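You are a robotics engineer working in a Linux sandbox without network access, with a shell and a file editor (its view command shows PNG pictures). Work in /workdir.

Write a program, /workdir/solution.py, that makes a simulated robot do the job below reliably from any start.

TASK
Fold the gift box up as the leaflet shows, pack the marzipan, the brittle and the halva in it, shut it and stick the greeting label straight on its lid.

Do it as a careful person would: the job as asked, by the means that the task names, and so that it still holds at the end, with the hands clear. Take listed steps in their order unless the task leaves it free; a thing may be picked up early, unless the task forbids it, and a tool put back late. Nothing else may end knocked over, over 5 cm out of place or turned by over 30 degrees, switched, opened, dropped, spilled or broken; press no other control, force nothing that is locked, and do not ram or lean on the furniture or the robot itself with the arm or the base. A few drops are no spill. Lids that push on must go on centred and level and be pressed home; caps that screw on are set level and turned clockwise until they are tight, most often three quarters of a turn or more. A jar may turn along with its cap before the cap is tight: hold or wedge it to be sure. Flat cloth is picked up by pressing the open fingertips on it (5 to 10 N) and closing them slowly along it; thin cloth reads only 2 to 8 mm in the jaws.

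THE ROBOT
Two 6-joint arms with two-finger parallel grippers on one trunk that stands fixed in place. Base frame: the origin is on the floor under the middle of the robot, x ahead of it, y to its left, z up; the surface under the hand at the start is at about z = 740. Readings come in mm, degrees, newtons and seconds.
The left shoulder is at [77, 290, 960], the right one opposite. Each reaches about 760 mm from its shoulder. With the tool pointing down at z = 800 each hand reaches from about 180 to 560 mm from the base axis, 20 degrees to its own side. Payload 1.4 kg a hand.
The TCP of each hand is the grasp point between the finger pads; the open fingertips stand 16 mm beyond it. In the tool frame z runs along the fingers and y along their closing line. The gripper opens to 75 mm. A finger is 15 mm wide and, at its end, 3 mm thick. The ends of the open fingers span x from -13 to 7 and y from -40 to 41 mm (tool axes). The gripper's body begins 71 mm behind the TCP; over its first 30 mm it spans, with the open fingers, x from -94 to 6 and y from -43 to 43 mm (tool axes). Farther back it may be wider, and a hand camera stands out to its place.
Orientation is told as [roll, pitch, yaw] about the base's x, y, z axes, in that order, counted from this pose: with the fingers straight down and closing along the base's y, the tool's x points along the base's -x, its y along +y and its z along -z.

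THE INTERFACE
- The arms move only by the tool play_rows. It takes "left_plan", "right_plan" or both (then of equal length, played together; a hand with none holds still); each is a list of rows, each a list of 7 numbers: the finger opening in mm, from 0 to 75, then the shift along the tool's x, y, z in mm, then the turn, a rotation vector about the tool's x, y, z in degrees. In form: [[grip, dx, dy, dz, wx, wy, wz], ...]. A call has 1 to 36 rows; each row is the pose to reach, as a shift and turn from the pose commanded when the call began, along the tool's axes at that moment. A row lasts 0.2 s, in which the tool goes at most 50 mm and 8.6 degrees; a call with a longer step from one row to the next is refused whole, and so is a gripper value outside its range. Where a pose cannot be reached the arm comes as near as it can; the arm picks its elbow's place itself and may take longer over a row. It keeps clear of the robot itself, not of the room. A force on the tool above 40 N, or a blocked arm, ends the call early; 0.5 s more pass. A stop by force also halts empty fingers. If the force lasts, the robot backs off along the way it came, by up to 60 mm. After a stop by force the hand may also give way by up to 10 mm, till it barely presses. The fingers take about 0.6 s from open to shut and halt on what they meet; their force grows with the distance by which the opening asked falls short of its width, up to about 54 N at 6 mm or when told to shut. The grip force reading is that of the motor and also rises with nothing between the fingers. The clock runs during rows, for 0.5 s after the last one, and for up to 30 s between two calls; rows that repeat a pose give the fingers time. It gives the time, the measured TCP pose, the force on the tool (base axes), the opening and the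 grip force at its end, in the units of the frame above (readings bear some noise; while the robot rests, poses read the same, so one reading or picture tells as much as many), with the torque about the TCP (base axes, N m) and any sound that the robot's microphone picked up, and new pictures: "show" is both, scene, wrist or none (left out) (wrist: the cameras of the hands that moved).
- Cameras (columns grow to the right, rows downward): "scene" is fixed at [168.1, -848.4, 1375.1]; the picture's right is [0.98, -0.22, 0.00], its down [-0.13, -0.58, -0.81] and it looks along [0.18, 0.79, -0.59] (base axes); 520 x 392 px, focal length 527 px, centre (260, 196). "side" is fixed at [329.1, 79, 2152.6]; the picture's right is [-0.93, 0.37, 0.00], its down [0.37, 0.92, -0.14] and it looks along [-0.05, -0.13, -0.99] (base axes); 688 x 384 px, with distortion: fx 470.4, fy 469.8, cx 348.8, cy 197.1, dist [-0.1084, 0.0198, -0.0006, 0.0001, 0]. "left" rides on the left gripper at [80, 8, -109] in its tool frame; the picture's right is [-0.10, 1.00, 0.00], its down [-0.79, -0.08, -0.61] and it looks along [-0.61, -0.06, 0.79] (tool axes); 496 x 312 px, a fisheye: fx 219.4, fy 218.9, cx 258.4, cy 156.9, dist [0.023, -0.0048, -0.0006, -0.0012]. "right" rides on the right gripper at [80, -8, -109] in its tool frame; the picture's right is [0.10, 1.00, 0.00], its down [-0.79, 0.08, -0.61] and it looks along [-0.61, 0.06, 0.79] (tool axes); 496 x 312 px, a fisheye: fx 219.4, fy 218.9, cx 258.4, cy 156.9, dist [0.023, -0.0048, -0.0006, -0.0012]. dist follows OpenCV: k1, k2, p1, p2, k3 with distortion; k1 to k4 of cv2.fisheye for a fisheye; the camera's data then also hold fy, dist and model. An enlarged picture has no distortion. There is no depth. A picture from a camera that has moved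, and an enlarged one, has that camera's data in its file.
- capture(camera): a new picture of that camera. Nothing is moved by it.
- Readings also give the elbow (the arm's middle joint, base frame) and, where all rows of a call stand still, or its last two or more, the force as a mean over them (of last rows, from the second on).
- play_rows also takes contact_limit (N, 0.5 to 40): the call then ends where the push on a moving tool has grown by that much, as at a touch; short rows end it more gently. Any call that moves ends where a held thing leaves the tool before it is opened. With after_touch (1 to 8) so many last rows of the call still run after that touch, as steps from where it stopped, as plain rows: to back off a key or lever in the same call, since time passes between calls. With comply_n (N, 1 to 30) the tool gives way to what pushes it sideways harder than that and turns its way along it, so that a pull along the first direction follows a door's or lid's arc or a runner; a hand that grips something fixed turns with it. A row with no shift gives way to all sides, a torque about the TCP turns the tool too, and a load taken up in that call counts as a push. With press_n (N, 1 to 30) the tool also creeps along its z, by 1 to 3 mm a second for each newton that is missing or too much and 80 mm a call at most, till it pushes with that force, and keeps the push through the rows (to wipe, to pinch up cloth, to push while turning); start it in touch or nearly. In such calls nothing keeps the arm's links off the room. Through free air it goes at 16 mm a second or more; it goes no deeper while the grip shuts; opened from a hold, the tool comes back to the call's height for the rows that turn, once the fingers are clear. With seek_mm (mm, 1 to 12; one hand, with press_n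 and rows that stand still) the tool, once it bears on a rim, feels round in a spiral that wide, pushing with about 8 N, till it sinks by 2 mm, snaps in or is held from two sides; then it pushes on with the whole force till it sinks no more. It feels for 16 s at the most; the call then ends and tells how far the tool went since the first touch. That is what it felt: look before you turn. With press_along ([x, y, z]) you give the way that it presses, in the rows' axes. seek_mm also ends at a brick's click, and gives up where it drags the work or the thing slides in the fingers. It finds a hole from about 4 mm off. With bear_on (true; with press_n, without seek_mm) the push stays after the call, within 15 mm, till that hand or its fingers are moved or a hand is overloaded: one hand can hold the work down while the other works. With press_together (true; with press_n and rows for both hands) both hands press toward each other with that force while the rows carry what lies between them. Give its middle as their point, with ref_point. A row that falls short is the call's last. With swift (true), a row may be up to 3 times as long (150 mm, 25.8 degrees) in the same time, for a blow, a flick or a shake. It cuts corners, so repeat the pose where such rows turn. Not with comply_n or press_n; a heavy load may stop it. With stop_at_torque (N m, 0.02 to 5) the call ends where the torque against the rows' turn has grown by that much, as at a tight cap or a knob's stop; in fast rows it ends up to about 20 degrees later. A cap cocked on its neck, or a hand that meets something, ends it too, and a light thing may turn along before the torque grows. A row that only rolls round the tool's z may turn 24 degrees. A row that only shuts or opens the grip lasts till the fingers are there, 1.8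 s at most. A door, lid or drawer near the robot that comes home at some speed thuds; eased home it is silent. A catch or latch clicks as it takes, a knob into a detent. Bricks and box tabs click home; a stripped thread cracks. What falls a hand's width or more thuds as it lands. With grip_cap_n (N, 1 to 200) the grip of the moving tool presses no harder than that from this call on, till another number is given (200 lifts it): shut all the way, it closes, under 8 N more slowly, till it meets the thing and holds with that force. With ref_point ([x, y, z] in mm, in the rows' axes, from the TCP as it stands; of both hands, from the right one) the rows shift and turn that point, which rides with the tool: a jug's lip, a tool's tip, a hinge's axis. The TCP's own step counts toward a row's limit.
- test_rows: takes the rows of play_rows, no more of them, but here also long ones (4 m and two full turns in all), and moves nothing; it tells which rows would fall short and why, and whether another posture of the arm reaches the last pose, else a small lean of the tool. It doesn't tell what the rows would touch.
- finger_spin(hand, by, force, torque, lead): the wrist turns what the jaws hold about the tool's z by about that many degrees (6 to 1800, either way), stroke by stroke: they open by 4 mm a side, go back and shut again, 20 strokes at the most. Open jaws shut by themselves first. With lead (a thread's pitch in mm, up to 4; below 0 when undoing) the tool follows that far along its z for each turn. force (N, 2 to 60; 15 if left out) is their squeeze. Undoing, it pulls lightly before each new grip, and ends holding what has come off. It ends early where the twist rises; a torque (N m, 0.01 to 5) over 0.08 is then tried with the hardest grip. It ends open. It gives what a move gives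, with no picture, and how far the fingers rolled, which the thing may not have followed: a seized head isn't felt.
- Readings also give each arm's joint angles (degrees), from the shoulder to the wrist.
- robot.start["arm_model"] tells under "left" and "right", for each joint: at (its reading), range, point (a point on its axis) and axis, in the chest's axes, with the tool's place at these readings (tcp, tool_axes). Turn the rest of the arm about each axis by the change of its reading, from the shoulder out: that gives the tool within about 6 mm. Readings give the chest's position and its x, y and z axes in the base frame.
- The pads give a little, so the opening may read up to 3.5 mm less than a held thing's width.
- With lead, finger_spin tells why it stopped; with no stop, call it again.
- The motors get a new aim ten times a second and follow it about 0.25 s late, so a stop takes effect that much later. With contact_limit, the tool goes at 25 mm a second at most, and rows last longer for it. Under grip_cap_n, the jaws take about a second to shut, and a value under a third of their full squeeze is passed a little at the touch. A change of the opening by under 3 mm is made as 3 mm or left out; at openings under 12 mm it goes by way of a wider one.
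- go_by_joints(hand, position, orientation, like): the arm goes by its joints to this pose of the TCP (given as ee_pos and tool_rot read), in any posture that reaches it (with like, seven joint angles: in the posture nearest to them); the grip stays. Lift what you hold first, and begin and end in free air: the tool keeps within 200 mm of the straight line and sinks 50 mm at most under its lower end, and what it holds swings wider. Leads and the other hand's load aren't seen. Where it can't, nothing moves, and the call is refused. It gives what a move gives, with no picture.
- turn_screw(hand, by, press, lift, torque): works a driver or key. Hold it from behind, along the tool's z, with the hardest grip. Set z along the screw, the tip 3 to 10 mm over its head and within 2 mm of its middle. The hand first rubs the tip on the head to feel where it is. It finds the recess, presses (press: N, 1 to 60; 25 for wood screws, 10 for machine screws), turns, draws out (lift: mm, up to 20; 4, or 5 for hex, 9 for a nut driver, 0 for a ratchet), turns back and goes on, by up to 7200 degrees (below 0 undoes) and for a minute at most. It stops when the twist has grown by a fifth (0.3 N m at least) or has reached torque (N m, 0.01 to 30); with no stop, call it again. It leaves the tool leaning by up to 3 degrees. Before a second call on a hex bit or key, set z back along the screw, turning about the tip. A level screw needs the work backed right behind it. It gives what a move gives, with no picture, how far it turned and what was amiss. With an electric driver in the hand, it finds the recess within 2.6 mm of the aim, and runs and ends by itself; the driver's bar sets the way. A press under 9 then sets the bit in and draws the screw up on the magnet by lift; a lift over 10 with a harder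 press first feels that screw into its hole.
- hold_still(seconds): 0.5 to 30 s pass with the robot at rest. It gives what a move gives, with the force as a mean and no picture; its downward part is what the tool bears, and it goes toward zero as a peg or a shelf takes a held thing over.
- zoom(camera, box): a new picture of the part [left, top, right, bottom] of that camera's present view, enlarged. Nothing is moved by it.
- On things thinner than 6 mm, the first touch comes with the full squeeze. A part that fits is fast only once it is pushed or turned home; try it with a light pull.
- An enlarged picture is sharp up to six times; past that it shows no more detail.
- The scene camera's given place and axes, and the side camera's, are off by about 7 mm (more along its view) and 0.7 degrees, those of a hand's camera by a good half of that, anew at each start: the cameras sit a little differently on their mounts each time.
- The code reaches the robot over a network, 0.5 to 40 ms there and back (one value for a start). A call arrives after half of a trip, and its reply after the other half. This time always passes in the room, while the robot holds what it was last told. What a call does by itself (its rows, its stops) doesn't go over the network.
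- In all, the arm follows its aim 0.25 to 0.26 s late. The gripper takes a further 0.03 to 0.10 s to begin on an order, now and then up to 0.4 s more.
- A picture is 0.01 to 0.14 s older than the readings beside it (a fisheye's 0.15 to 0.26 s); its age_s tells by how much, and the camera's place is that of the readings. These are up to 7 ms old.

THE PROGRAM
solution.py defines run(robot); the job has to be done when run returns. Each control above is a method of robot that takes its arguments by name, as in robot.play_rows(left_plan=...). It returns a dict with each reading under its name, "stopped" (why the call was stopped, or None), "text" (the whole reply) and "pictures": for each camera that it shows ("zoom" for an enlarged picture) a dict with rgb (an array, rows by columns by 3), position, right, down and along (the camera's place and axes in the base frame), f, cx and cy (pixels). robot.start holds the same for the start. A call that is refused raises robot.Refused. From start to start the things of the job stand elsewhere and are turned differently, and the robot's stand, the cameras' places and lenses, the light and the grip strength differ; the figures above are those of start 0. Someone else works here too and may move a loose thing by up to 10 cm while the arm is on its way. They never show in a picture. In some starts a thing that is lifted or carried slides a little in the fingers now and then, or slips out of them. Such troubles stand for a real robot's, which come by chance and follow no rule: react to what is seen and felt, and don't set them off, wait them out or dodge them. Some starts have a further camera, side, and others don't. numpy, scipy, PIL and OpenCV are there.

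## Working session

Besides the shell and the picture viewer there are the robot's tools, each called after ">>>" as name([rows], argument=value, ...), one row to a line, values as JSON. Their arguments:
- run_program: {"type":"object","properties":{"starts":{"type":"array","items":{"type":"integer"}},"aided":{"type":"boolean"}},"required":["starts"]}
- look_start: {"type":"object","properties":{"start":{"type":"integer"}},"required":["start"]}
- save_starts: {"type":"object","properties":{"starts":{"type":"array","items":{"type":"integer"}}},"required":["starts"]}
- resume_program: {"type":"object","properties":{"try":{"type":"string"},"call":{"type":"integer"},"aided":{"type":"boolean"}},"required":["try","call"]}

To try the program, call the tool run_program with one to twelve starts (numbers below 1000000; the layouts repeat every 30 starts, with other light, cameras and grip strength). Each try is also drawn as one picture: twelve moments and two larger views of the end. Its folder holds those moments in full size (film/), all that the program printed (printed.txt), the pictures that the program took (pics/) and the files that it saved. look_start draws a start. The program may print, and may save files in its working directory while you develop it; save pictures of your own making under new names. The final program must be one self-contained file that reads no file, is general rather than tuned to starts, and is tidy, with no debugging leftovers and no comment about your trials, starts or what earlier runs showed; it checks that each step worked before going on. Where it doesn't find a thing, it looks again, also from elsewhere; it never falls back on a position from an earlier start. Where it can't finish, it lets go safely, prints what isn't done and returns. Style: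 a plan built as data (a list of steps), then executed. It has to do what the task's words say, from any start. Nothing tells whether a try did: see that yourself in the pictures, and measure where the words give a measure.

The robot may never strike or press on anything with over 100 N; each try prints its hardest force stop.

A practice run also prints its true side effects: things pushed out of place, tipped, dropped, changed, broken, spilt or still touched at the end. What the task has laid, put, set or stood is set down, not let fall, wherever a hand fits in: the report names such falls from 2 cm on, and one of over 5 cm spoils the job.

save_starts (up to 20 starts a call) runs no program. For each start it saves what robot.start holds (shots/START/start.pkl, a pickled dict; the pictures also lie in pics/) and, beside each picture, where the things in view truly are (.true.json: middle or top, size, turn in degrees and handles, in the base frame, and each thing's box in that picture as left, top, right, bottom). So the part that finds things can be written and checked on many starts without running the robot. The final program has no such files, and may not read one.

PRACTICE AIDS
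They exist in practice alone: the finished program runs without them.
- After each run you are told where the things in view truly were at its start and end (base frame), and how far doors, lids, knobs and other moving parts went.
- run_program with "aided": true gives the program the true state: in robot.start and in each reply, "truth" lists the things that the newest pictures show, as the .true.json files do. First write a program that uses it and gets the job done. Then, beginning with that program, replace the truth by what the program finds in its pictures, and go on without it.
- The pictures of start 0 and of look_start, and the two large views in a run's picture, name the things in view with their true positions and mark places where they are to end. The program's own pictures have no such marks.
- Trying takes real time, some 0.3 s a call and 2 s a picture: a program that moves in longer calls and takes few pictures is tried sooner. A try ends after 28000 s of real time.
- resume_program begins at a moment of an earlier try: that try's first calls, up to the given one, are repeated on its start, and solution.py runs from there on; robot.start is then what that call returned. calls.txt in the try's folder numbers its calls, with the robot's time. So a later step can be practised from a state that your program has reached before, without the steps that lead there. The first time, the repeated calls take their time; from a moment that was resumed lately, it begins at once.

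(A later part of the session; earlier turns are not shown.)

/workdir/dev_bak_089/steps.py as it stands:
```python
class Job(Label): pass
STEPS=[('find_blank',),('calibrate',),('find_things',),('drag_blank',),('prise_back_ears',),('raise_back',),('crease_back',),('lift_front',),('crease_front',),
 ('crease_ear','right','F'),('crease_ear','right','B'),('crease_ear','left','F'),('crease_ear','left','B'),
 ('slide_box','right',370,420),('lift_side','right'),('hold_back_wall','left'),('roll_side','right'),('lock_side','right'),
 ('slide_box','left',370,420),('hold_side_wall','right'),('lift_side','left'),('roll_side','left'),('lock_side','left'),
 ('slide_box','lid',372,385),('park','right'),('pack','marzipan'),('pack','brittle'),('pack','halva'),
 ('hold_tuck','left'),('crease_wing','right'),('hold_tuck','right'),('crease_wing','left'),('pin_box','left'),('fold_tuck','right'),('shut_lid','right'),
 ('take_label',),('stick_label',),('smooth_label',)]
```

```bash
cd /workdir; cat dev/fold.py; cat dev/steps.py
```

```text
def prising(length,start,squeeze,top):
    """The way of a pad that lifts a flap by its edge: the flap's angle, distance from the hinge, height, squeeze, and press on the table."""
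    edge=length*sincos(start)[1]-2; way=[(0,edge,0,0,4),(0,edge,0,squeeze,4),(0,edge,0,squeeze,4),(0,edge,0,squeeze,0)]
    for a in np.linspace(start,top,9)[1:]:
        below=max(length*sincos(start)[0],np.interp(a,(30,65),(0,13)))
        way.append((a,length*sincos(a)[1]-2,length*sincos(a)[0]-below,squeeze*np.interp(a,(0,45,65),(1,.7,.1)),0))
    return way
EAR_REACH=472
class Fold(Placing):
    def pads(s,x,way,lean=14,**k):
        """Moves both outer finger pads alike; way: (y, z, squeeze, press). Returns where the pads are in the box frame."""
        pad={h:[1,S[h]*OPEN/2,15] for h in H}
        s.follow({h:[(at([x,S[h]*y,z+s.floor[h]],hand(h,lean),pad[h]),OPEN,[0,-S[h]*f,-fz]) for y,z,f,fz in way] for h in H},**k)
        return {h:tf(inv(s.frame[h])@s.arm[h].pose(),pad[h]) for h in H}
    def prise(s,x,root,length,top=40):
        """Lifts two opposite flaps off the table by squeezing their edges between the hands' pads."""
        edge=root+length; s.floor={h:0 for h in H}
        s.aim(OPEN,**{h:[at([x,S[h]*(edge+12),z],hand(h,14),[1,S[h]*OPEN/2,15]) for z in (90,28)] for h in H})
        p=s.pads(x,[(edge+12,12,0,0),(edge+12,-1.5,0,0),(edge+12,-1.5,0,4)],hold=1); s.floor={h:p[h][2]+1.5 for h in H}
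        s.pads(x,[(edge-2,-1.5,0,4),(edge-2,-1.5,9,4)],mm=5,hold=1)
        arc=[(root+length*sincos(a)[1]-2,length*sincos(a)[0]-3,9*(1-a/70),0) for a in (6,12,20,30,top)]
        s.pads(x,[(edge-2,-1.5,9,0)]+arc,mm=5,hold=10)
        s.pads(x,[(arc[-1][0]+4,arc[-1][1]-6,0,0),(edge+12,20,0,0)],mm=12,hold=2)
    def ear_grip(s,h,wall,ear=58,slant=38,out=32,along=38,side=0):
        """The tool's pose (box frame) with a back ear between the pads, the fingers slanted in the ear's plane."""
        u,w=np.array([0,S[h],0.]),np.array([1,0,0.]); si,co=sincos(slant); name='earB'+LR[h]
        return frames({'back':wall,name:ear})[name]@at([XW+along,S[h]*(YEAR+out),side],axes(-(co*u+si*w),si*u-co*w),[1,0,15])
    def flat_place(s):
        """The nearest place for the flat blank where both hands reach its back ears and have room there; None if it lies there."""
        now=np.array([*s.B[:2,3],yaw_of(s.B)]); shifts=np.array([(x,y,a) for x in range(-120,41,10) for y in range(-120,121,10) for a in range(-30,31,5)])
        places=now+shifts; far=places[:,0]+300*sincos(places[:,2])[1]+65*np.abs(sincos(places[:,2])[0]); still=np.flatnonzero(~shifts.any(1))[0]
        cost=np.linalg.norm(shifts*[1,1,3],axis=1)*.3+4*np.maximum(0,np.where(shifts.any(1),16,3)-s.clearance(places,ROOM['flat']))
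        cost+=5*np.maximum(0,far-max(far[still],545))+5*np.maximum(0,s.least_x-20-places[:,0])
        for h in H:
            ear=places[:,:2]+np.c_[np.cross([0,0,1],np.c_[sincos(places[:,2])[::-1]+(0*far,)])[:,:2]]*S[h]*140+np.c_[sincos(places[:,2])[::-1]]*90
            cost+=5*np.maximum(0,np.linalg.norm(ear-[60,S[h]*300],axis=1)-EAR_REACH-14*~shifts.any(1))
        best=np.argmin(cost)
        return None if best==still else planar(*places[best],CARD_Z)
    def drag_grip(s,h,place):
        """The easiest way (box frame) for a hand's fingertips to bear on the blank, both where it lies and at this place."""
        options=[(abs(pitch)+abs(x-10)*.1+abs(yaw-60)*.05,at([x,S[h]*100,HALF_T],Rz(-yaw_of(s.B@interp(np.eye(4),inv(s.B)@place,.5)))@hand(h,12,pitch,yaw)))
                 for x in (-35,10,50) for pitch in (0,-15) for yaw in (0,30,60,90)]
        return min(options,key=lambda o:o[0]+s.strain(h,s.B@o[1],s.B@up(o[1],70),place@o[1]))[1]
    def drag_blank(s):
        """Draws the flat blank, under the fingertips of both hands, to where its back wall can be raised."""
        for _ in range(3):
            s.survey(); place=s.flat_place()
            if place is None: return
            print('   drag to',ints([*place[:2,3],yaw_of(place)]))
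            pad={h:s.drag_grip(h,place) for h in H}; way=inv(s.B)@place; s.aim(**{h:[up(pad[h],70),up(pad[h],25)] for h in H})
            def pull(h):
                d=(s.frame[h]@way@pad[h]-s.frame[h]@pad[h])[:3,3]; return d/max(10,np.linalg.norm(d))*4-[0,0,5]
            s.move(mm=8,hold=2,**{h:[(s.frame[h]@pad[h],0),(s.frame[h]@pad[h],0,[0,0,-5])] for h in H})
            s.move(mm=200,deg=90,hold=2,**{h:[(s.frame[h]@interp(np.eye(4),way,t)@pad[h],0,pull(h)) for t in np.linspace(0,1,24)] for h in H})
            s.shift_box(place); s.follow({h:[(pad[h],0),(up(pad[h],50),0)] for h in H})
    def prise_back_ears(s):
        s.prise(88,YEAR,56.8); s.ang.update(earBL=16,earBR=16); s.look(*H,scan=dict(earBL=(0,40),earBR=(0,40)))
    def haul(s,grip,walls,place):
        """Takes both hands through their grips at these wall angles while they slide the box to a place. The box is then taken to lie where they really got."""
        way=inv(s.B)@place; shares=np.linspace(0,1,len(walls))
        s.follow({h:[(interp(np.eye(4),way,t)@up(grip(h,a),-1.5),0) for a,t in zip(walls,shares)] for h in H},hold=2)
        meant,got=(np.array([tf(T,TIP)[:2] for T in poses]) for poses in ([a.goal for a in s.arm.values()],[a.pose() for a in s.arm.values()]))
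        turn=np.degrees(np.angle(complex(*(got[0]-got[1]))/complex(*(meant[0]-meant[1]))))
        s.shift_box(planar(*got.mean(0),turn)@planar(*-meant.mean(0),0)@place); s.follow({h:[(up(grip(h,walls[-1]),-1.5),0)] for h in H},hold=2)
    def raise_back(s):
        """Takes the back wall by both ears, stands it up and carries the blank to the working place by it."""
        place=s.best_place('walls',390,415); place=s.B if place is None else place; print('   to',ints([*place[:2,3],yaw_of(place)]))
        arc=[(YEAR+56.8*sincos(a)[1],56.8*sincos(a)[0]-15,0,0) for a in (22,30,40,50,58)]
        s.pads(88,[(YEAR+63,4,0,0)]+arc,mm=8,hold=1)
        def first(h,wall,out=32): return s.ear_grip(h,wall,58,0,out,28)
        s.follow({h:[(first(h,0,38),14),(first(h,0),14),(first(h,0),0)] for h in H},hold=2); s.gripping('an ear',*H)
        s.haul(first,(8,16,24,32,40,48),interp(s.B,place,.8))
        for h in H:
            s.follow({h:[(first(h,48),16)]+[(s.ear_grip(h,48),gap) for gap in (16,16,0)]},hold=2); s.gripping('an ear',h)
        s.haul(s.ear_grip,np.linspace(48,86,6),place)
        if apart(s.B,place)@[1,2]>12: s.haul(s.ear_grip,(86,86,86),place@interp(np.eye(4),inv(s.B)@place,.7))
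        s.ang.update(back=86,earBL=58,earBR=58)
    def crease_back(s):
        """One hand clamps its ear flat, the other pushes the other ear flat; then the first folds the wall far over, so that it stays upright."""
        def clamp(h,wall,out=33,along=40,side=0): return s.ear_grip(h,wall,0,62,out,along,side)@planar(0,0,180)
        def aside(h,y=180,z=110): return at([0,S[h]*y,z],hand(h,28,-10,-10))
        def release(h):
            s.holding={OTHER[h]}; s.ang['earB'+LR[h]]=34
            s.follow({h:[(s.ear_grip(h,86),26),(s.ear_grip(h,86),26),(s.ear_grip(h,86,out=70,along=70),26),(aside(h),OPEN)]},mm=20,deg=7,hold=3)
            s.look(h,scan={'back':(60,100),'earB'+LR[h]:(15,60)},moved=(15,15,5))
        h=min(H,key=lambda h:s.strain(h,s.B@clamp(h,86),s.B@clamp(h,143))); o=OTHER[h]; flat=partial(clamp,h); print('to',h)
        release(h); wall=s.ang['back']; s.ang['earB'+LR[h]]=2
        s.follow({h:[(flat(wall,75,85,18),OPEN),(flat(wall,62,55,18),OPEN),(flat(wall,33,34,16),OPEN)]},mm=14,deg=7,hold=1)
        s.follow({h:[(flat(wall,33,34,16*t),max(10,OPEN*t)) for t in (.7,.4,.1,0)]+[(flat(wall),10),(flat(wall),0)]},mm=8,hold=3); s.gripping('the ear',h)
        release(o); ear='earB'+LR[o]; way=s.stroke(o,ear,[(s.ang[ear]+22,8,-36,90),(-4,8,-36,90)],(XW+28,S[o]*(YEAR+40)),1)
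        s.follow({o:[(up(way[0][0],70),0)]},mm=25,deg=7); s.follow({o:[way[0][:2]]+way}); s.wait(5)
        s.follow({o:[way[0][:2],(up(way[0][0],70),0),(inv(s.B)@s.home_pose(o,(-20,250,160)),0)]},mm=25,deg=7)
        s.follow({h:[(flat(a),0) for a in (95,105,115,125,135,143)]},hold=1); s.wait(8)
        s.follow({h:[(flat(a),0) for a in (130,115,100,87)]+[(flat(87),60),(flat(87,side=12),60),(flat(87,70,80,12),60),(aside(h,z=140),OPEN)]},mm=15,deg=7)
        s.holding=set(); s.ang.update(back=80,earBL=8,earBR=8); s.survey(back=(0,100),earBL=(0,60),earBR=(0,60),lid=(0,40))
    def lift_front(s):
        """Prises the front wall off the table by its edge, while the left hand pins the base right behind it."""
        h='right'; back=[1,-3.3,15]; s.hold('left',(20,16,HALF_T),hand('left',41,-5,90),16)
        def pad(r,z,f=0,fz=0,pitch=3,y=-58): return at([-XW-r,y,z],hand(h,4,pitch,90),back),0,[f,.2*f,-fz]
        s.aim(right=[pad(72,90,y=-110)[0],pad(72,28)[0]])
        for _ in range(5):
            start=s.ang['front']; edge,high=62.4*sincos(start)[1]-1,62.4*sincos(start)[0]
            if start>19: return
            s.follow({h:[pad(72,12),pad(72,-1.5),pad(72,-1.5,0,3)]},hold=1); floor=max(-3,tf(inv(s.frame[h])@s.arm[h].pose(),back)[2]); print('   floor',round(floor,1))
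            way=[pad(70,floor,3,3),pad(edge,floor,4,3),pad(edge,floor,6,3),pad(edge,floor,7,2,-10),pad(edge,floor,6,0,-10)]
            way+=[pad(62.4*sincos(a)[1]-1,floor+62.4*sincos(a)[0]-high,6-a/30,0,-10-min(8,a/4)) for a in np.linspace(start,72 if start>6 else 38,9)]
            s.follow({h:way},mm=6); s.wait(2); s.follow({h:[pad(62,26,pitch=-14),pad(76,28)]},hold=3); s.look(h,scan=dict(front=(0,60)))
        s.expect(s.ang['front']>19,'the front wall did not lift')
    def crease_front(s):
        h='right'; way=s.stroke(h,'front',[(max(37,s.ang['front']+5),14,-28,90),(90,32,-20,78),(115,38,-15,50),(146,40,-15,22)],(-XW-46,-28))
        s.follow({h:[(up(back_off(way[0][0],8),-6)@planar(0,22,0),0)]+way+[(*way[-1][:2],way[-1][2]*1.6)]})
        s.wait(8)
        s.follow({h:[w[:2] for w in way[::-2][:4]]+[(at((-100,-40,60),hand(h,28,-18,80)),0),(at((-90,-90,120),hand(h,20,-5,80)),0)]},mm=18)
        s.let_go('left'); s.ang.update(front=80); s.survey(front=(0,100))
        if s.ang['front']<70: raise Trouble('the front wall does not stand')
    def crease_ear(s,h,wall):
        """Swings an ear far in, stroking it downward so that its wall stays upright. A finger of the other hand keeps the wall from tipping inward."""
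        ear='ear'+wall+LR[h]; sign=1 if wall=='B' else -1; keys=EAR_KEYS[wall]; spots=[(sign*(XW+z),S[h]*(YEAR+r)) for z,r in ((28,31),(30,35),(23,38),(10,41))]
        if h in s.holding: s.let_go(h); s.home(h)
        s.hold(OTHER[h],(sign*5,-S[h]*45,HALF_T),hand(OTHER[h],25,0,90),14,OPEN)
        way=s.stroke(h,ear,[(s.ang[ear]-15,*keys[0][1:])]+keys[1:],spots); first=way[0][0]
        if wall=='B':
            s.aim(**{h:[at((10,S[h]*190,z),hand(h,45,-15)) for z in (120,75)]}); way=[(at((82,S[h]*172,54),hand(h,45,-4)),0)]+way
        else: s.aim(**{h:[back_off(first,90),back_off(first,45)]})
        s.follow({h:way}); s.wait(6)
        leave=s.stroke(h,ear,[keys[3],keys[2],(62,*keys[2][1:])],[spots[3],spots[3],spots[2]])
        s.follow({h:[w[:2] for w in leave]+[(back_off(leave[-1][0],80),0)]},mm=18)
        s.ang[ear]=80; s.survey(**{ear:(0,100)})
EAR_KEYS=dict(F=[(0,14,-18,90),(45,22,-18,70),(95,40,-10,35),(147,48,-6,20)],B=[(0,45,0,0),(45,48,-6,0),(95,48,-24,0),(149,42,-44,0)])
from collections import Counter, namedtuple
# A stage: what it does, how to tell that it is done, the hinges that it works (with their ranges), and its steps.
Stage=namedtuple('Stage','name done hinges steps')
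def folded(hinge,least,*sides):
    """A test that a hinge is bent far enough, or is kept so by one of these locked sides."""
    return lambda job:job.ang[hinge]>least or not job.locked.isdisjoint(sides)
def build_plan():
    plan=[Stage('find the blank',lambda job:job.calibrated,{},[('find_blank',),('calibrate',)]),
          Stage('find the sweets and the label',lambda job:job.label is not None,{},[('find_things',)]),
          Stage('fold the back wall up',folded('back',60,*H),dict(back=(0,100),earBL=(0,60),earBR=(0,60)),[('drag_blank',),('prise_back_ears',),('raise_back',),('crease_back',)]),
          Stage('fold the front wall up',folded('front',60,*H),dict(front=(0,100)),[('lift_front',),('crease_front',)])]
    for h in ('right','left'):
        for wall,word in (('F','front'),('B','back')):
            ear='ear'+wall+LR[h]; plan.append(Stage(f'fold the {h} {word} ear in',folded(ear,62,h),{ear:(0,100)},[('crease_ear',h,wall)]))
    for h,before,steady in (('right',[],('hold_back_wall','left')),('left',[('hold_side_wall','right')],('hold_side_wall','right'))):
        outer='outer'+LR[h]
        plan.append(Stage(f'lift the {h} side flap',folded(outer,33,h),{outer:(0,90)},[('slide_box',h,372,420),*before,('lift_side',h)]))
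        plan.append(Stage(f'roll the {h} side over the ears',lambda job,h=h:h in job.locked,{outer:(0,90)},[steady,('roll_side',h),('lock_side',h)]))
    for name in SWEETS:
        first=[('slide_box','lid',372,385)]*(name==SWEETS[0])
        plan.append(Stage(f'pack the {name}',lambda job,name=name:name in job.packed,{},[*first,('park','right'),('pick',name),('pack',name)]))
    for h in ('right','left'):
        wing='wing'+LR[h]; plan.append(Stage(f'fold the {h} wing of the lid in',folded(wing,62),{wing:(0,110)},[('hold_tuck',OTHER[h]),('crease_wing',h)]))
    return plan+[Stage('fold the tuck flap',folded('tuck',45),dict(tuck=(0,100)),[('pin_box','left'),('fold_tuck','right')]),
                 Stage('shut the lid',folded('lid',84),dict(lid=(-10,92)),[('shut_lid','right')]),
                 Stage('stick the label on the lid',lambda job:job.labelled,{},[('take_label',),('stick_label',),('smooth_label',)])]
TRIES=3
class Job(Label):
    def withdraw(s):
        """Lets go of the card and draws both hands back the way that their fingers came."""
        s.holding=set(); queue=sorted(H,key=lambda h:-s.arm[h].goal[2,3])
        for h in queue:
            a=s.arm[h]; clear=up(back_off(a.goal,60),10)
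            try:
                if h in s.bot.carrying: s.move(**{h:up(a.goal,max(0,850-tf(a.goal,TIP)[2]))})
                elif tf(a.goal,TIP)[2]<900:
                    gap=max(a.grip,min(OPEN,a.gap+20)*(a.gap>1)); s.move(kw=dict(grip_cap_n=200),**{h:[(a.goal,gap)]*3+[back_off(a.goal,15),clear,planar(0,S[h]*25,0,45)@clear]})
            except Trouble:
                if len(queue)<5: queue.append(h)
    def perform(s,name,*args): getattr(s,name)(*args)
    def attempt(s,stage,steps):
        try:
            for step in steps: s.perform(*step)
        except (Trouble,s.robot.Refused) as trouble:
            print(f'{stage.name}: {trouble}'); s.perform('recover',stage.hinges)
    def recover(s,hinges):
        """Clears the hands and finds out afresh, from one viewpoint after another, how the box lies."""
        for rise in (0,60,-30):
            try:
                s.check_load(); s.withdraw()
                for h in H if s.calibrated else ():
                    s.travel(h,up(s.home_pose(h),rise),None if h in s.bot.carrying else OPEN)
                    if s.arm[h].lost: s.bot.resync(h)
                if s.calibrated: s.look(*H,scan=hinges)
                break
            except (Trouble,s.robot.Refused) as trouble: print(f'looking again: {trouble}')
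        s.locked|={h for h in H if s.ang['outer'+LR[h]]>82 and s.ang['top'+LR[h]]+s.ang['inner'+LR[h]]>165}
    def work(s,plan):
        tries=Counter()
        while (stage:=next((stage for stage in plan if not stage.done(s)),None)):
            tries[stage.name]+=1; s.expect(tries[stage.name]<=TRIES,'it has been tried %d times'%TRIES)
            s.attempt(stage,stage.steps)
```

```bash
cd /workdir; cat dev/mot.py; cat dev/nav.py; cat dev/place.py
```

```text
H=('left','right')
DEAD=np.array([.34,1.2,.93,.74,.72,.62])
LASH=np.array([.18,.08,.05,.08,.08,.16])
STIFF=np.radians([75,70,70,10,10,10.])
FLEX=np.array([0,.02,.01,.6,.38,.3])
GIVE=.45
TIP=np.array([1.,0,16])
def grav(K,q):
    T,p,a=K.chain(q)
    tau=np.zeros(6)
    for c,m,l in (((p[1]+p[2])/2,1.5,2),((p[2]+p[3])/2,1.,3),(p[4],.8,5),(tf(T,[-40,0,-110]),1.,6)):
        tau[:l]+=np.sum(a[:l]*np.cross((c-p[:l])/1000,[0,0,-9.8*m]),1)
    return tau
# The hand as balls (tool frame: middle and radius), for keeping it clear of the robot's crossbeam and shoulders.
BALLS=np.array([(x,side*y,z,r) for x,y,z,r in ((88,6,-122,30),(-6,45,-52,37),(-78,34,-59,46),(2,39,3,25),(-47,0,-189,54)) for side in (1,-1)])
def body_room(T):
    x,y,z=tf(T,BALLS[:,:3]).T; y=np.abs(y)
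    def beyond(*d): return np.linalg.norm(np.maximum(d,0),axis=0)+np.minimum(np.max(d,0),0)
    return (np.minimum(beyond(x-149,np.abs(z-827)-24,y-418),beyond(np.hypot(x-36,y-290)-57,z-990))-BALLS[:,3]).min()
def shun_body(T,room=6):
    """The pose tilted about the fingertips, by 20 degrees at most, till it is clear of the robot."""
    for _ in range(20):
        if body_room(T)>room: break
        slope=np.array([body_room(at(tf(T,TIP),rv(e)@T[:3,:3]))-body_room(T) for e in np.eye(3)])
        T=at(tf(T,TIP),rv(slope/(np.linalg.norm(slope)+1e-6))@T[:3,:3])
    return T
class Arm:
    def __init__(s,h,r,model):
        s.h=h; s.K=Kin(model); s.off=np.zeros(6); s.mount=np.zeros(6); s.dead=DEAD.copy()
        s.q=joints(r,h); s.read(r); s.qc=s.q.copy(); s.cmd=s.K.fk(s.q); s.grip=min(75,r[h+'_finger_gap']); s.load=np.zeros(6); s.goal=s.pose(); s.F=np.zeros(3); s.lost=False
    def read(s,r):
        s.q=s.K.ik(pose(r,s.h),joints(r,s.h))[0]; s.gap=r[s.h+'_finger_gap']
    def lag(s): return np.clip((s.qc-s.load-s.q)/(.7*s.dead),-1,1)
    def bend(s,q,lag): return s.off+FLEX*grav(s.K,q)-LASH*lag
    def pose(s): return s.K.fk(s.q+s.bend(s.q,s.lag()))
    def camera(s,p): return s.pose()@inv(s.K.fk(s.q))@camT(p)@delta(s.mount)
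    def rows(s,way):
        warned=0; out=[]; q=s.q.copy(); lag=s.lag()
        for T,g,F in way:
            qt,err=s.K.ik(T,q+s.off,spare=3.5)
            if err>3 and not warned: warned=1; print('unreachable',s.h,T[:3,3],R2rpy(T[:3,:3]),qt,err)
            if err>12: raise Trouble('the %s hand cannot reach its work'%s.h)
            qn=qt-s.bend(qt,0)
            lag=np.clip(lag+(qn+LASH*lag-q)/.15,-1,1)
            q=qn+LASH*lag
            _,p,a=s.K.chain(q)
            load=np.sum(a*np.cross((tf(T,TIP)-p)/1000,F),1)/STIFF
            qc=np.clip(q+lag*s.dead+load,s.K.rng[:,0]+.3,s.K.rng[:,1]-.3)
            out.append((shun_body(s.K.fk(qc)),g,qc,load))
        return out
def apart(A,B):
    """The distance and the angle between two poses."""
    return np.array([np.linalg.norm(A[:3,3]-B[:3,3]),np.linalg.norm(logR(A[:3,:3].T@B[:3,:3]))])
def as_row(start,T,grip):
    D=inv(start)@T
    return [float(x) for x in (np.clip(grip,0,75),*D[:3,3],*logR(D[:3,:3]))]
SHORTFALL=' hand out of reach, approached as far as the arm can'
class Bot:
    """Moves the arms along ways of (pose, opening, force), and keeps track of what they were last told."""
    def __init__(s,robot):
        s.robot=robot; s.r=robot.start; s.heard=[]; s.carrying={}
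        s.arm={h:Arm(h,s.r,s.r['arm_model'][h]) for h in H}
    def take(s,r):
        s.r=r; s.heard+=re.findall(r'\w+',str(r.get('heard','')))
        for a in s.arm.values(): a.read(r)
        return r
    def resync(s,h):
        """After a stop the commanded pose is known only roughly. This sets it anew; the hand must be in free air."""
        a=s.arm[h]; pose={'position':a.cmd[:3,3].tolist(),'orientation':R2rpy(a.cmd[:3,:3]).tolist()}
        s.take(s.robot.go_by_joints(hand=h,like=s.r[h+'_joint angles'],**pose)); a.lost=False
    def play(s,ways,patience=5,**kw):
        n=max(len(v) for v in ways.values()); ways={h:v+[v[-1]]*(n-len(v)) for h,v in ways.items()}
        rows={h:s.arm[h].rows(v) for h,v in ways.items()}; fine={h:[(s.arm[h].cmd,)] for h in ways}; source=[0]
        for i in range(n):
            m=int(np.ceil(max(1e-3,*(max(apart(fine[h][-1][0],rows[h][i][0])/[49,8.4]) for h in ways)))); source+=[i]*m
            for h in ways: fine[h]+=[(interp(fine[h][-1][0],rows[h][i][0],(k+1)/m),)+rows[h][i][1:] for k in range(m)]
        for k in range(1,len(source),36):
            r=s.take(s.robot.play_rows(**{h+'_plan':[as_row(s.arm[h].cmd,T,g) for T,g,_,_ in v[k:k+36]] for h,v in fine.items()},**kw))
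            hitch=r['stopped'] or ' '.join(r.get(h+SHORTFALL,'') for h in ways).strip()
            ended=re.search(r'row (\d+)',hitch); row=min(len(source)-1,k+(int(ended[1])-1 if ended else 35))
            for h,v in fine.items():
                a=s.arm[h]; a.cmd,a.grip,a.qc,a.load=v[row]; a.goal=ways[h][source[row]][0]
                short=re.search(r'short by (\S+) mm and (\S+) deg',r.get(h+SHORTFALL,''))
                if short:
                    part=np.array(short.groups(),float)@[1,3]/(apart(a.cmd,v[row-1][0])@[1,3]+.1)
                    a.cmd=interp(a.cmd,v[row-1][0],min(1,part)); a.lost=True
            if not hitch: continue
            print('   HITCH',hitch[:110],*[ints(s.arm[h].goal[:3,3]) for h in ways])
            if r['stopped']:
                kept={h:[(a.goal,a.grip,a.F)] for h,a in s.arm.items()}
                s.halted()
                if patience and 'left the tool' in hitch and not s.carrying:
                    return s.play({**kept,**{h:v[source[row]:] for h,v in ways.items()}},patience-1,**kw)
            elif patience:
                rest=[i for i in range(source[row],n) if any(apart(v[i][0],v[source[row]][0])@[1,3]>4 or v[i][1]!=s.arm[h].grip for h,v in ways.items())]
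                return s.play({h:v[rest[0]:] for h,v in ways.items()},patience-1,**kw) if rest else r
            for a in s.arm.values(): a.goal=a.pose(); a.F=np.zeros(3); a.lost=True
            raise Trouble(hitch)
        return s.r
    def move(s,mm=20,deg=5,hold=0,kw={},**tg):
        """each target: pose or (pose, grip[, force])"""
        legs={}
        for h,Ts in tg.items():
            if not isinstance(Ts,list): Ts=[Ts]
            a=s.arm[h]; A=a.goal; g0=a.grip; F0=a.F; v=[]
            for T in Ts:
                T=T if isinstance(T,tuple) else (T,)
                B=T[0]; g1=T[1] if len(T)>1 and T[1] is not None else g0; F1=np.array(T[2],float) if len(T)>2 else np.zeros(3)
                n=int(max(1,np.ceil(np.linalg.norm(A[:3,3]-B[:3,3])/mm),np.ceil(np.linalg.norm(logR(A[:3,:3].T@B[:3,:3]))/deg),np.ceil(np.linalg.norm(F1-F0)/3)))
                v+=[(interp(A,B,t),g0+(g1-g0)*t,F0+(F1-F0)*t) for t in np.arange(1,n+1)/n]
                A,g0,F0=B,g1,F1
            legs[h]=v+[v[-1]]*hold; a.F=F0
        return s.play(legs,**kw)
    def press(s,h,force):
        """Lets a hand that bears on something creep down till it presses with this force."""
        a=s.arm[h]; before=s.r[h+'_wrist_force'][2]; a.lost=True
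        r=s.take(s.robot.play_rows(**{h+'_plan':[as_row(a.cmd,a.cmd,a.grip)]*12},press_n=force,press_along=(-a.cmd[2,:3]).tolist()))
        a.cmd=T_(np.eye(3),[0,0,(before-r[h+'_wrist_force'][2])/GIVE])@a.cmd
        if r['stopped']: s.halted()
    def halted(s):
        for a in s.arm.values(): a.qc=a.q.copy(); a.cmd=a.K.fk(a.q); a.load=np.zeros(6)
    def err(s,h):
        a=s.arm[h]; return tf(a.pose(),TIP)-tf(a.goal,TIP)
def at(p,R,pt=TIP): return T_(R,np.asarray(p,float)-R@np.asarray(pt,float))
def hand_cloud(gap):
    pairs=[(part[:,None]+part[None]).reshape(-1,3)/2 for part in hand_parts(gap)]
    wrist=[(-44+60*c,60*si,z) for si,c in zip(*sincos(np.arange(0,360,45))) for z in (-165,-220)]
    return np.unique(np.vstack(pairs+[wrist,np.linspace((0,0,-125),(70,0,-122),4)]).round(),axis=0)
def slab(T,length,width): return tf(T,[(x,y,0) for x in np.linspace(-length/2,length/2,int(length/18)+2) for y in np.linspace(-width/2,width/2,int(width/18)+2)])
class Travel(Core):
    def obstacles(s):
        """Points on top of everything that stands on the table."""
        F=stack(s.B,s.ang); P=[carry(F,RIM[::5],RIM_PANEL[::5]),carry(F,INNER,INNER_PANEL)]
        P+=[slab(up(T,SIZE[n][2]),*SIZE[n][:2]) for n,T in s.sweets.items()]
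        return np.vstack(P+[slab(s.label@planar(40,0,0),120,118),slab(s.label,85,60)])
    def room(s,poses,gap,load=()):
        """The least clearance of the hand, and of what it carries, in these poses."""
        tops=s.obstacles(); cloud=np.vstack([hand_cloud(gap),*load]); least=[]
        for T in poses:
            P=tf(T,cloud); P=P[P[:,2]<tops[:,2].max()+40]; near=tops[np.linalg.norm(tops[:,:2]-T[:2,3],axis=1)<300]
            d=P[:,None]-near; d[...,2]=np.maximum(d[...,2],0)
            least.append(min(np.sqrt((d*d).sum(2).min(initial=1600)),(P[:,2]-TABLE+15).min(initial=40)))
        return np.array(least)
    def posture(s,h,T):
        a=s.arm[h]; bearing=np.degrees(np.arctan2(S[h]*T[1,3]-300,T[0,3]-60))
        return min((a.K.ik(T,[15-bearing,45,75,50,90,roll],50,3.5) for roll in (-50,50)),key=lambda t:t[1])
    def strain(s,h,*poses):
        """A cost for poses that lie beyond the arm's reach or close to the robot's body."""
        costs=[]
        for T in poses:
            q,miss=s.posture(h,T); costs.append(25*miss+2*max(0,18-body_room(T))+4*max(0,q[2]-145))
        return max(costs)
    def in_reach(s,h,T):
        return h+' hand would fall short' not in s.robot.test_rows(**{h+'_plan':[as_row(s.arm[h].cmd,T,0)]})
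    def travel(s,h,goal,grip=None,load=(),mm=35):
        """Goes to a pose by the lowest way that is clear of the things on the table, turning the joints evenly."""
        a=s.arm[h]; grip=a.grip if grip is None else grip; ways=[]
        def raised(T,z): return up(T,max(0,z-tf(T,TIP)[2]))
        for z in (0,830,880,930,1010):
            for beside in ([],[s.B@at([-50,S[h]*240,95],hand(h,0,-20))]):
                stops=[a.goal]+[raised(T,z) for T in [a.goal]+beside+[goal]]+[goal]; qs=[s.posture(h,T)[0] for T in stops]
                way=[a.K.fk(q) for p,n in zip(qs,qs[1:]) for q in np.linspace(p,n,int(np.abs(n-p).max()/5)+2)[1:] if np.abs(n-p).max()>.1]
                room=s.room([a.goal]+way+[goal],max(grip,a.gap),load); ends=np.minimum(np.linalg.norm([T[:3,3]-a.goal[:3,3] for T in [a.goal]+way+[goal]],axis=1)/4+room[0],
                     np.linalg.norm([T[:3,3]-goal[:3,3] for T in [a.goal]+way+[goal]],axis=1)/4+room[-1])
                ways.append(((room-np.minimum(22,.7*ends)).min(),way))
                if ways[-1][0]>=0: break
            if ways[-1][0]>=0: break
        margin,way=max(ways,key=lambda w:w[0])
        if margin<0: print('   tight way',h,round(margin))
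        s.move(mm=mm,deg=8,hold=2,**{h:[(T,grip) for T in way[:-1]+[goal]]})
LOOKOUTS=dict(left=[(400,310,910),(400,430,900),(400,200,900),(530,330,890),(290,330,900)],right=[(430,-400,960),(430,-300,960),(430,-480,960),(500,-400,930),(350,-400,960)])
class Finding(Travel):
    def hunt(s,*names):
        """Looks over the table from one place after another till it has seen these things. Returns their poses."""
        found={n:(None,0) for n in names}; sought={h:[n for n in names if (n=='label')==(h=='right')] for h in H}
        for k in range(5):
            hs=[h for h in H if any(found[n][1]<.65 for n in sought[h])]; goals={h:at(LOOKOUTS[h][k],hand(h,0,-15,70)) for h in hs}
            if s.label is None and hs:
                s.move(mm=35,deg=7,hold=2,**{h:[(up(s.arm[h].goal,max(0,930-s.arm[h].goal[2,3])),OPEN),(goals[h],OPEN)] for h in hs})
            for h in hs:
                if s.label is not None: s.travel(h,goals[h],OPEN)
                v=s.view(h)
                for n in sought[h]:
                    found[n]=max(found[n],find_label(v) if n=='label' else find_block(v,n,BOARD_Z-2,(150,800),(-150,560)),key=lambda f:f[1])
            if hs: print('   found',*[f'{n}={score:.2f}' for n,(_,score) in found.items()])
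        for n,(_,score) in found.items(): s.expect(score>.4,'the %s is not to be found'%n)
        return {n:T for n,(T,_) in found.items()}
    def find_things(s):
        s.sweets=s.hunt(*SIZE); s.label=s.sweets.pop('label')
        places=np.array([T[:2,3] for T in s.sweets.values()]); row=np.linalg.svd(places-places.mean(0))[2][0]
        s.board=planar(*places.mean(0),np.degrees(np.arctan2(row[1],row[0])),BOARD_Z); s.check_things()
def rectangle(T,length,width): return tf(T,[(x,y,0) for x in np.linspace(-length/2,length/2,13) for y in np.linspace(-width/2,width/2,13) if length/2 in(x,-x) or width/2 in(y,-y)])
# The room that the work takes beside the box, clear of each neighbour: from x, to x, out to y (box frame).
FLAT=[(-124,124,153),(-63,63,232),(124,240,142),(240,302,84)]
ROOM=dict(
    flat=dict(feeder=FLAT+[(-20,170,235)],board=FLAT),
    lid=dict(feeder=[(-130,130,150)],board=[(-63,63,100)],sweets=[(-63,63,150)]),
    walls=dict(feeder=[(-63,63,232),(-130,170,235)],board=[(-63,63,232)]),
    right=dict(feeder=[(-16,88,278)],board=[(-63,63,232)]),
    left=dict(feeder=[(-150,150,170)],board=[(-63,63,232),(-16,10,246)],sweets=[(-40,45,262)]))
class Placing(Finding):
    def clearance(s,places,room):
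        near=dict(feeder=np.vstack([rectangle(s.label,85,60),rectangle(s.label@planar(40,0,0),120,118)]),board=rectangle(s.board,250,130),
                  sweets=np.vstack([rectangle(T,*SIZE[n][:2]) for n,T in s.sweets.items()]))
        least=np.full(len(places),99.); si,co=sincos(places[:,2:])
        for name,spans in room.items():
            dx,dy=near[name][:,0]-places[:,:1],near[name][:,1]-places[:,1:2]; x,y=co*dx+si*dy,np.abs(co*dy-si*dx)
            for x0,x1,out in spans:
                a,b=np.maximum(x0-x,x-x1),y-out; least=np.minimum(least,np.where((a>0)&(b>0),np.hypot(a,b),np.maximum(a,b)).min(1))
        return least
    def best_place(s,work,low,high):
        """Where to put the box, with x between low and high, so that the work has room; None if it has that already."""
        now=np.array([*s.B[:2,3],yaw_of(s.B)]); low=max(low,s.least_x); high=max(low,high)
        places=np.array([now]+[(x,y,a) for x in np.arange(low,high+1,10) for y in range(-140,101,10) for a in range(-20,21,5)])
        x,y,a=places.T; aside=np.abs(a-5)*2.5+np.abs(y+20)*.6 if work=='lid' else np.abs(a)*.6+np.abs(y)*.1
        cost=3*np.maximum(0,28-s.clearance(places,ROOM[work]))+3*np.maximum(0,4-s.clearance((places+now)/2,dict(board=ROOM[work]['board'])))
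        cost+=aside+(x-low)*.2+np.abs(x-np.clip(x,low-8,high+8))*5+np.maximum(0,364+1.3*np.abs(a)-x)*1.2
        cost[0]-=14; best=np.argmin(cost)
        return planar(*places[best],CARD_Z) if best else None
    def slide_box(s,work,low,high):
        """Takes the box by its front wall and slides it to where the next work has room."""
        place=s.best_place(work,low,high)
        if place is None: return
        print('   to',ints([*place[:2,3],yaw_of(place)]))
        h='right' if place[1,3]+s.B[1,3]<0 else 'left'
        for g in H: s.let_go(g)
        s.survey(); s.park(OTHER[h]); wall=88
        def grip(depth): return frames({'front':wall})['front']@at([-XL+depth,S[h]*42,0],Ry(-90)@hand(h,15,0,90))
        s.aim(30,**{h:[grip(-70),grip(-20)]}); s.follow({h:[(grip(24),30),(grip(24),0)]},hold=2,kw=dict(grip_cap_n=25)); s.gripping('the front wall',h)
        s.shift_box(place)
        s.follow({h:[(grip(24),0)]},mm=12,deg=3,hold=2); s.follow({h:[(grip(24),30)]*3+[(grip(-60),30)]},mm=20,kw=dict(grip_cap_n=200)); s.survey()
```

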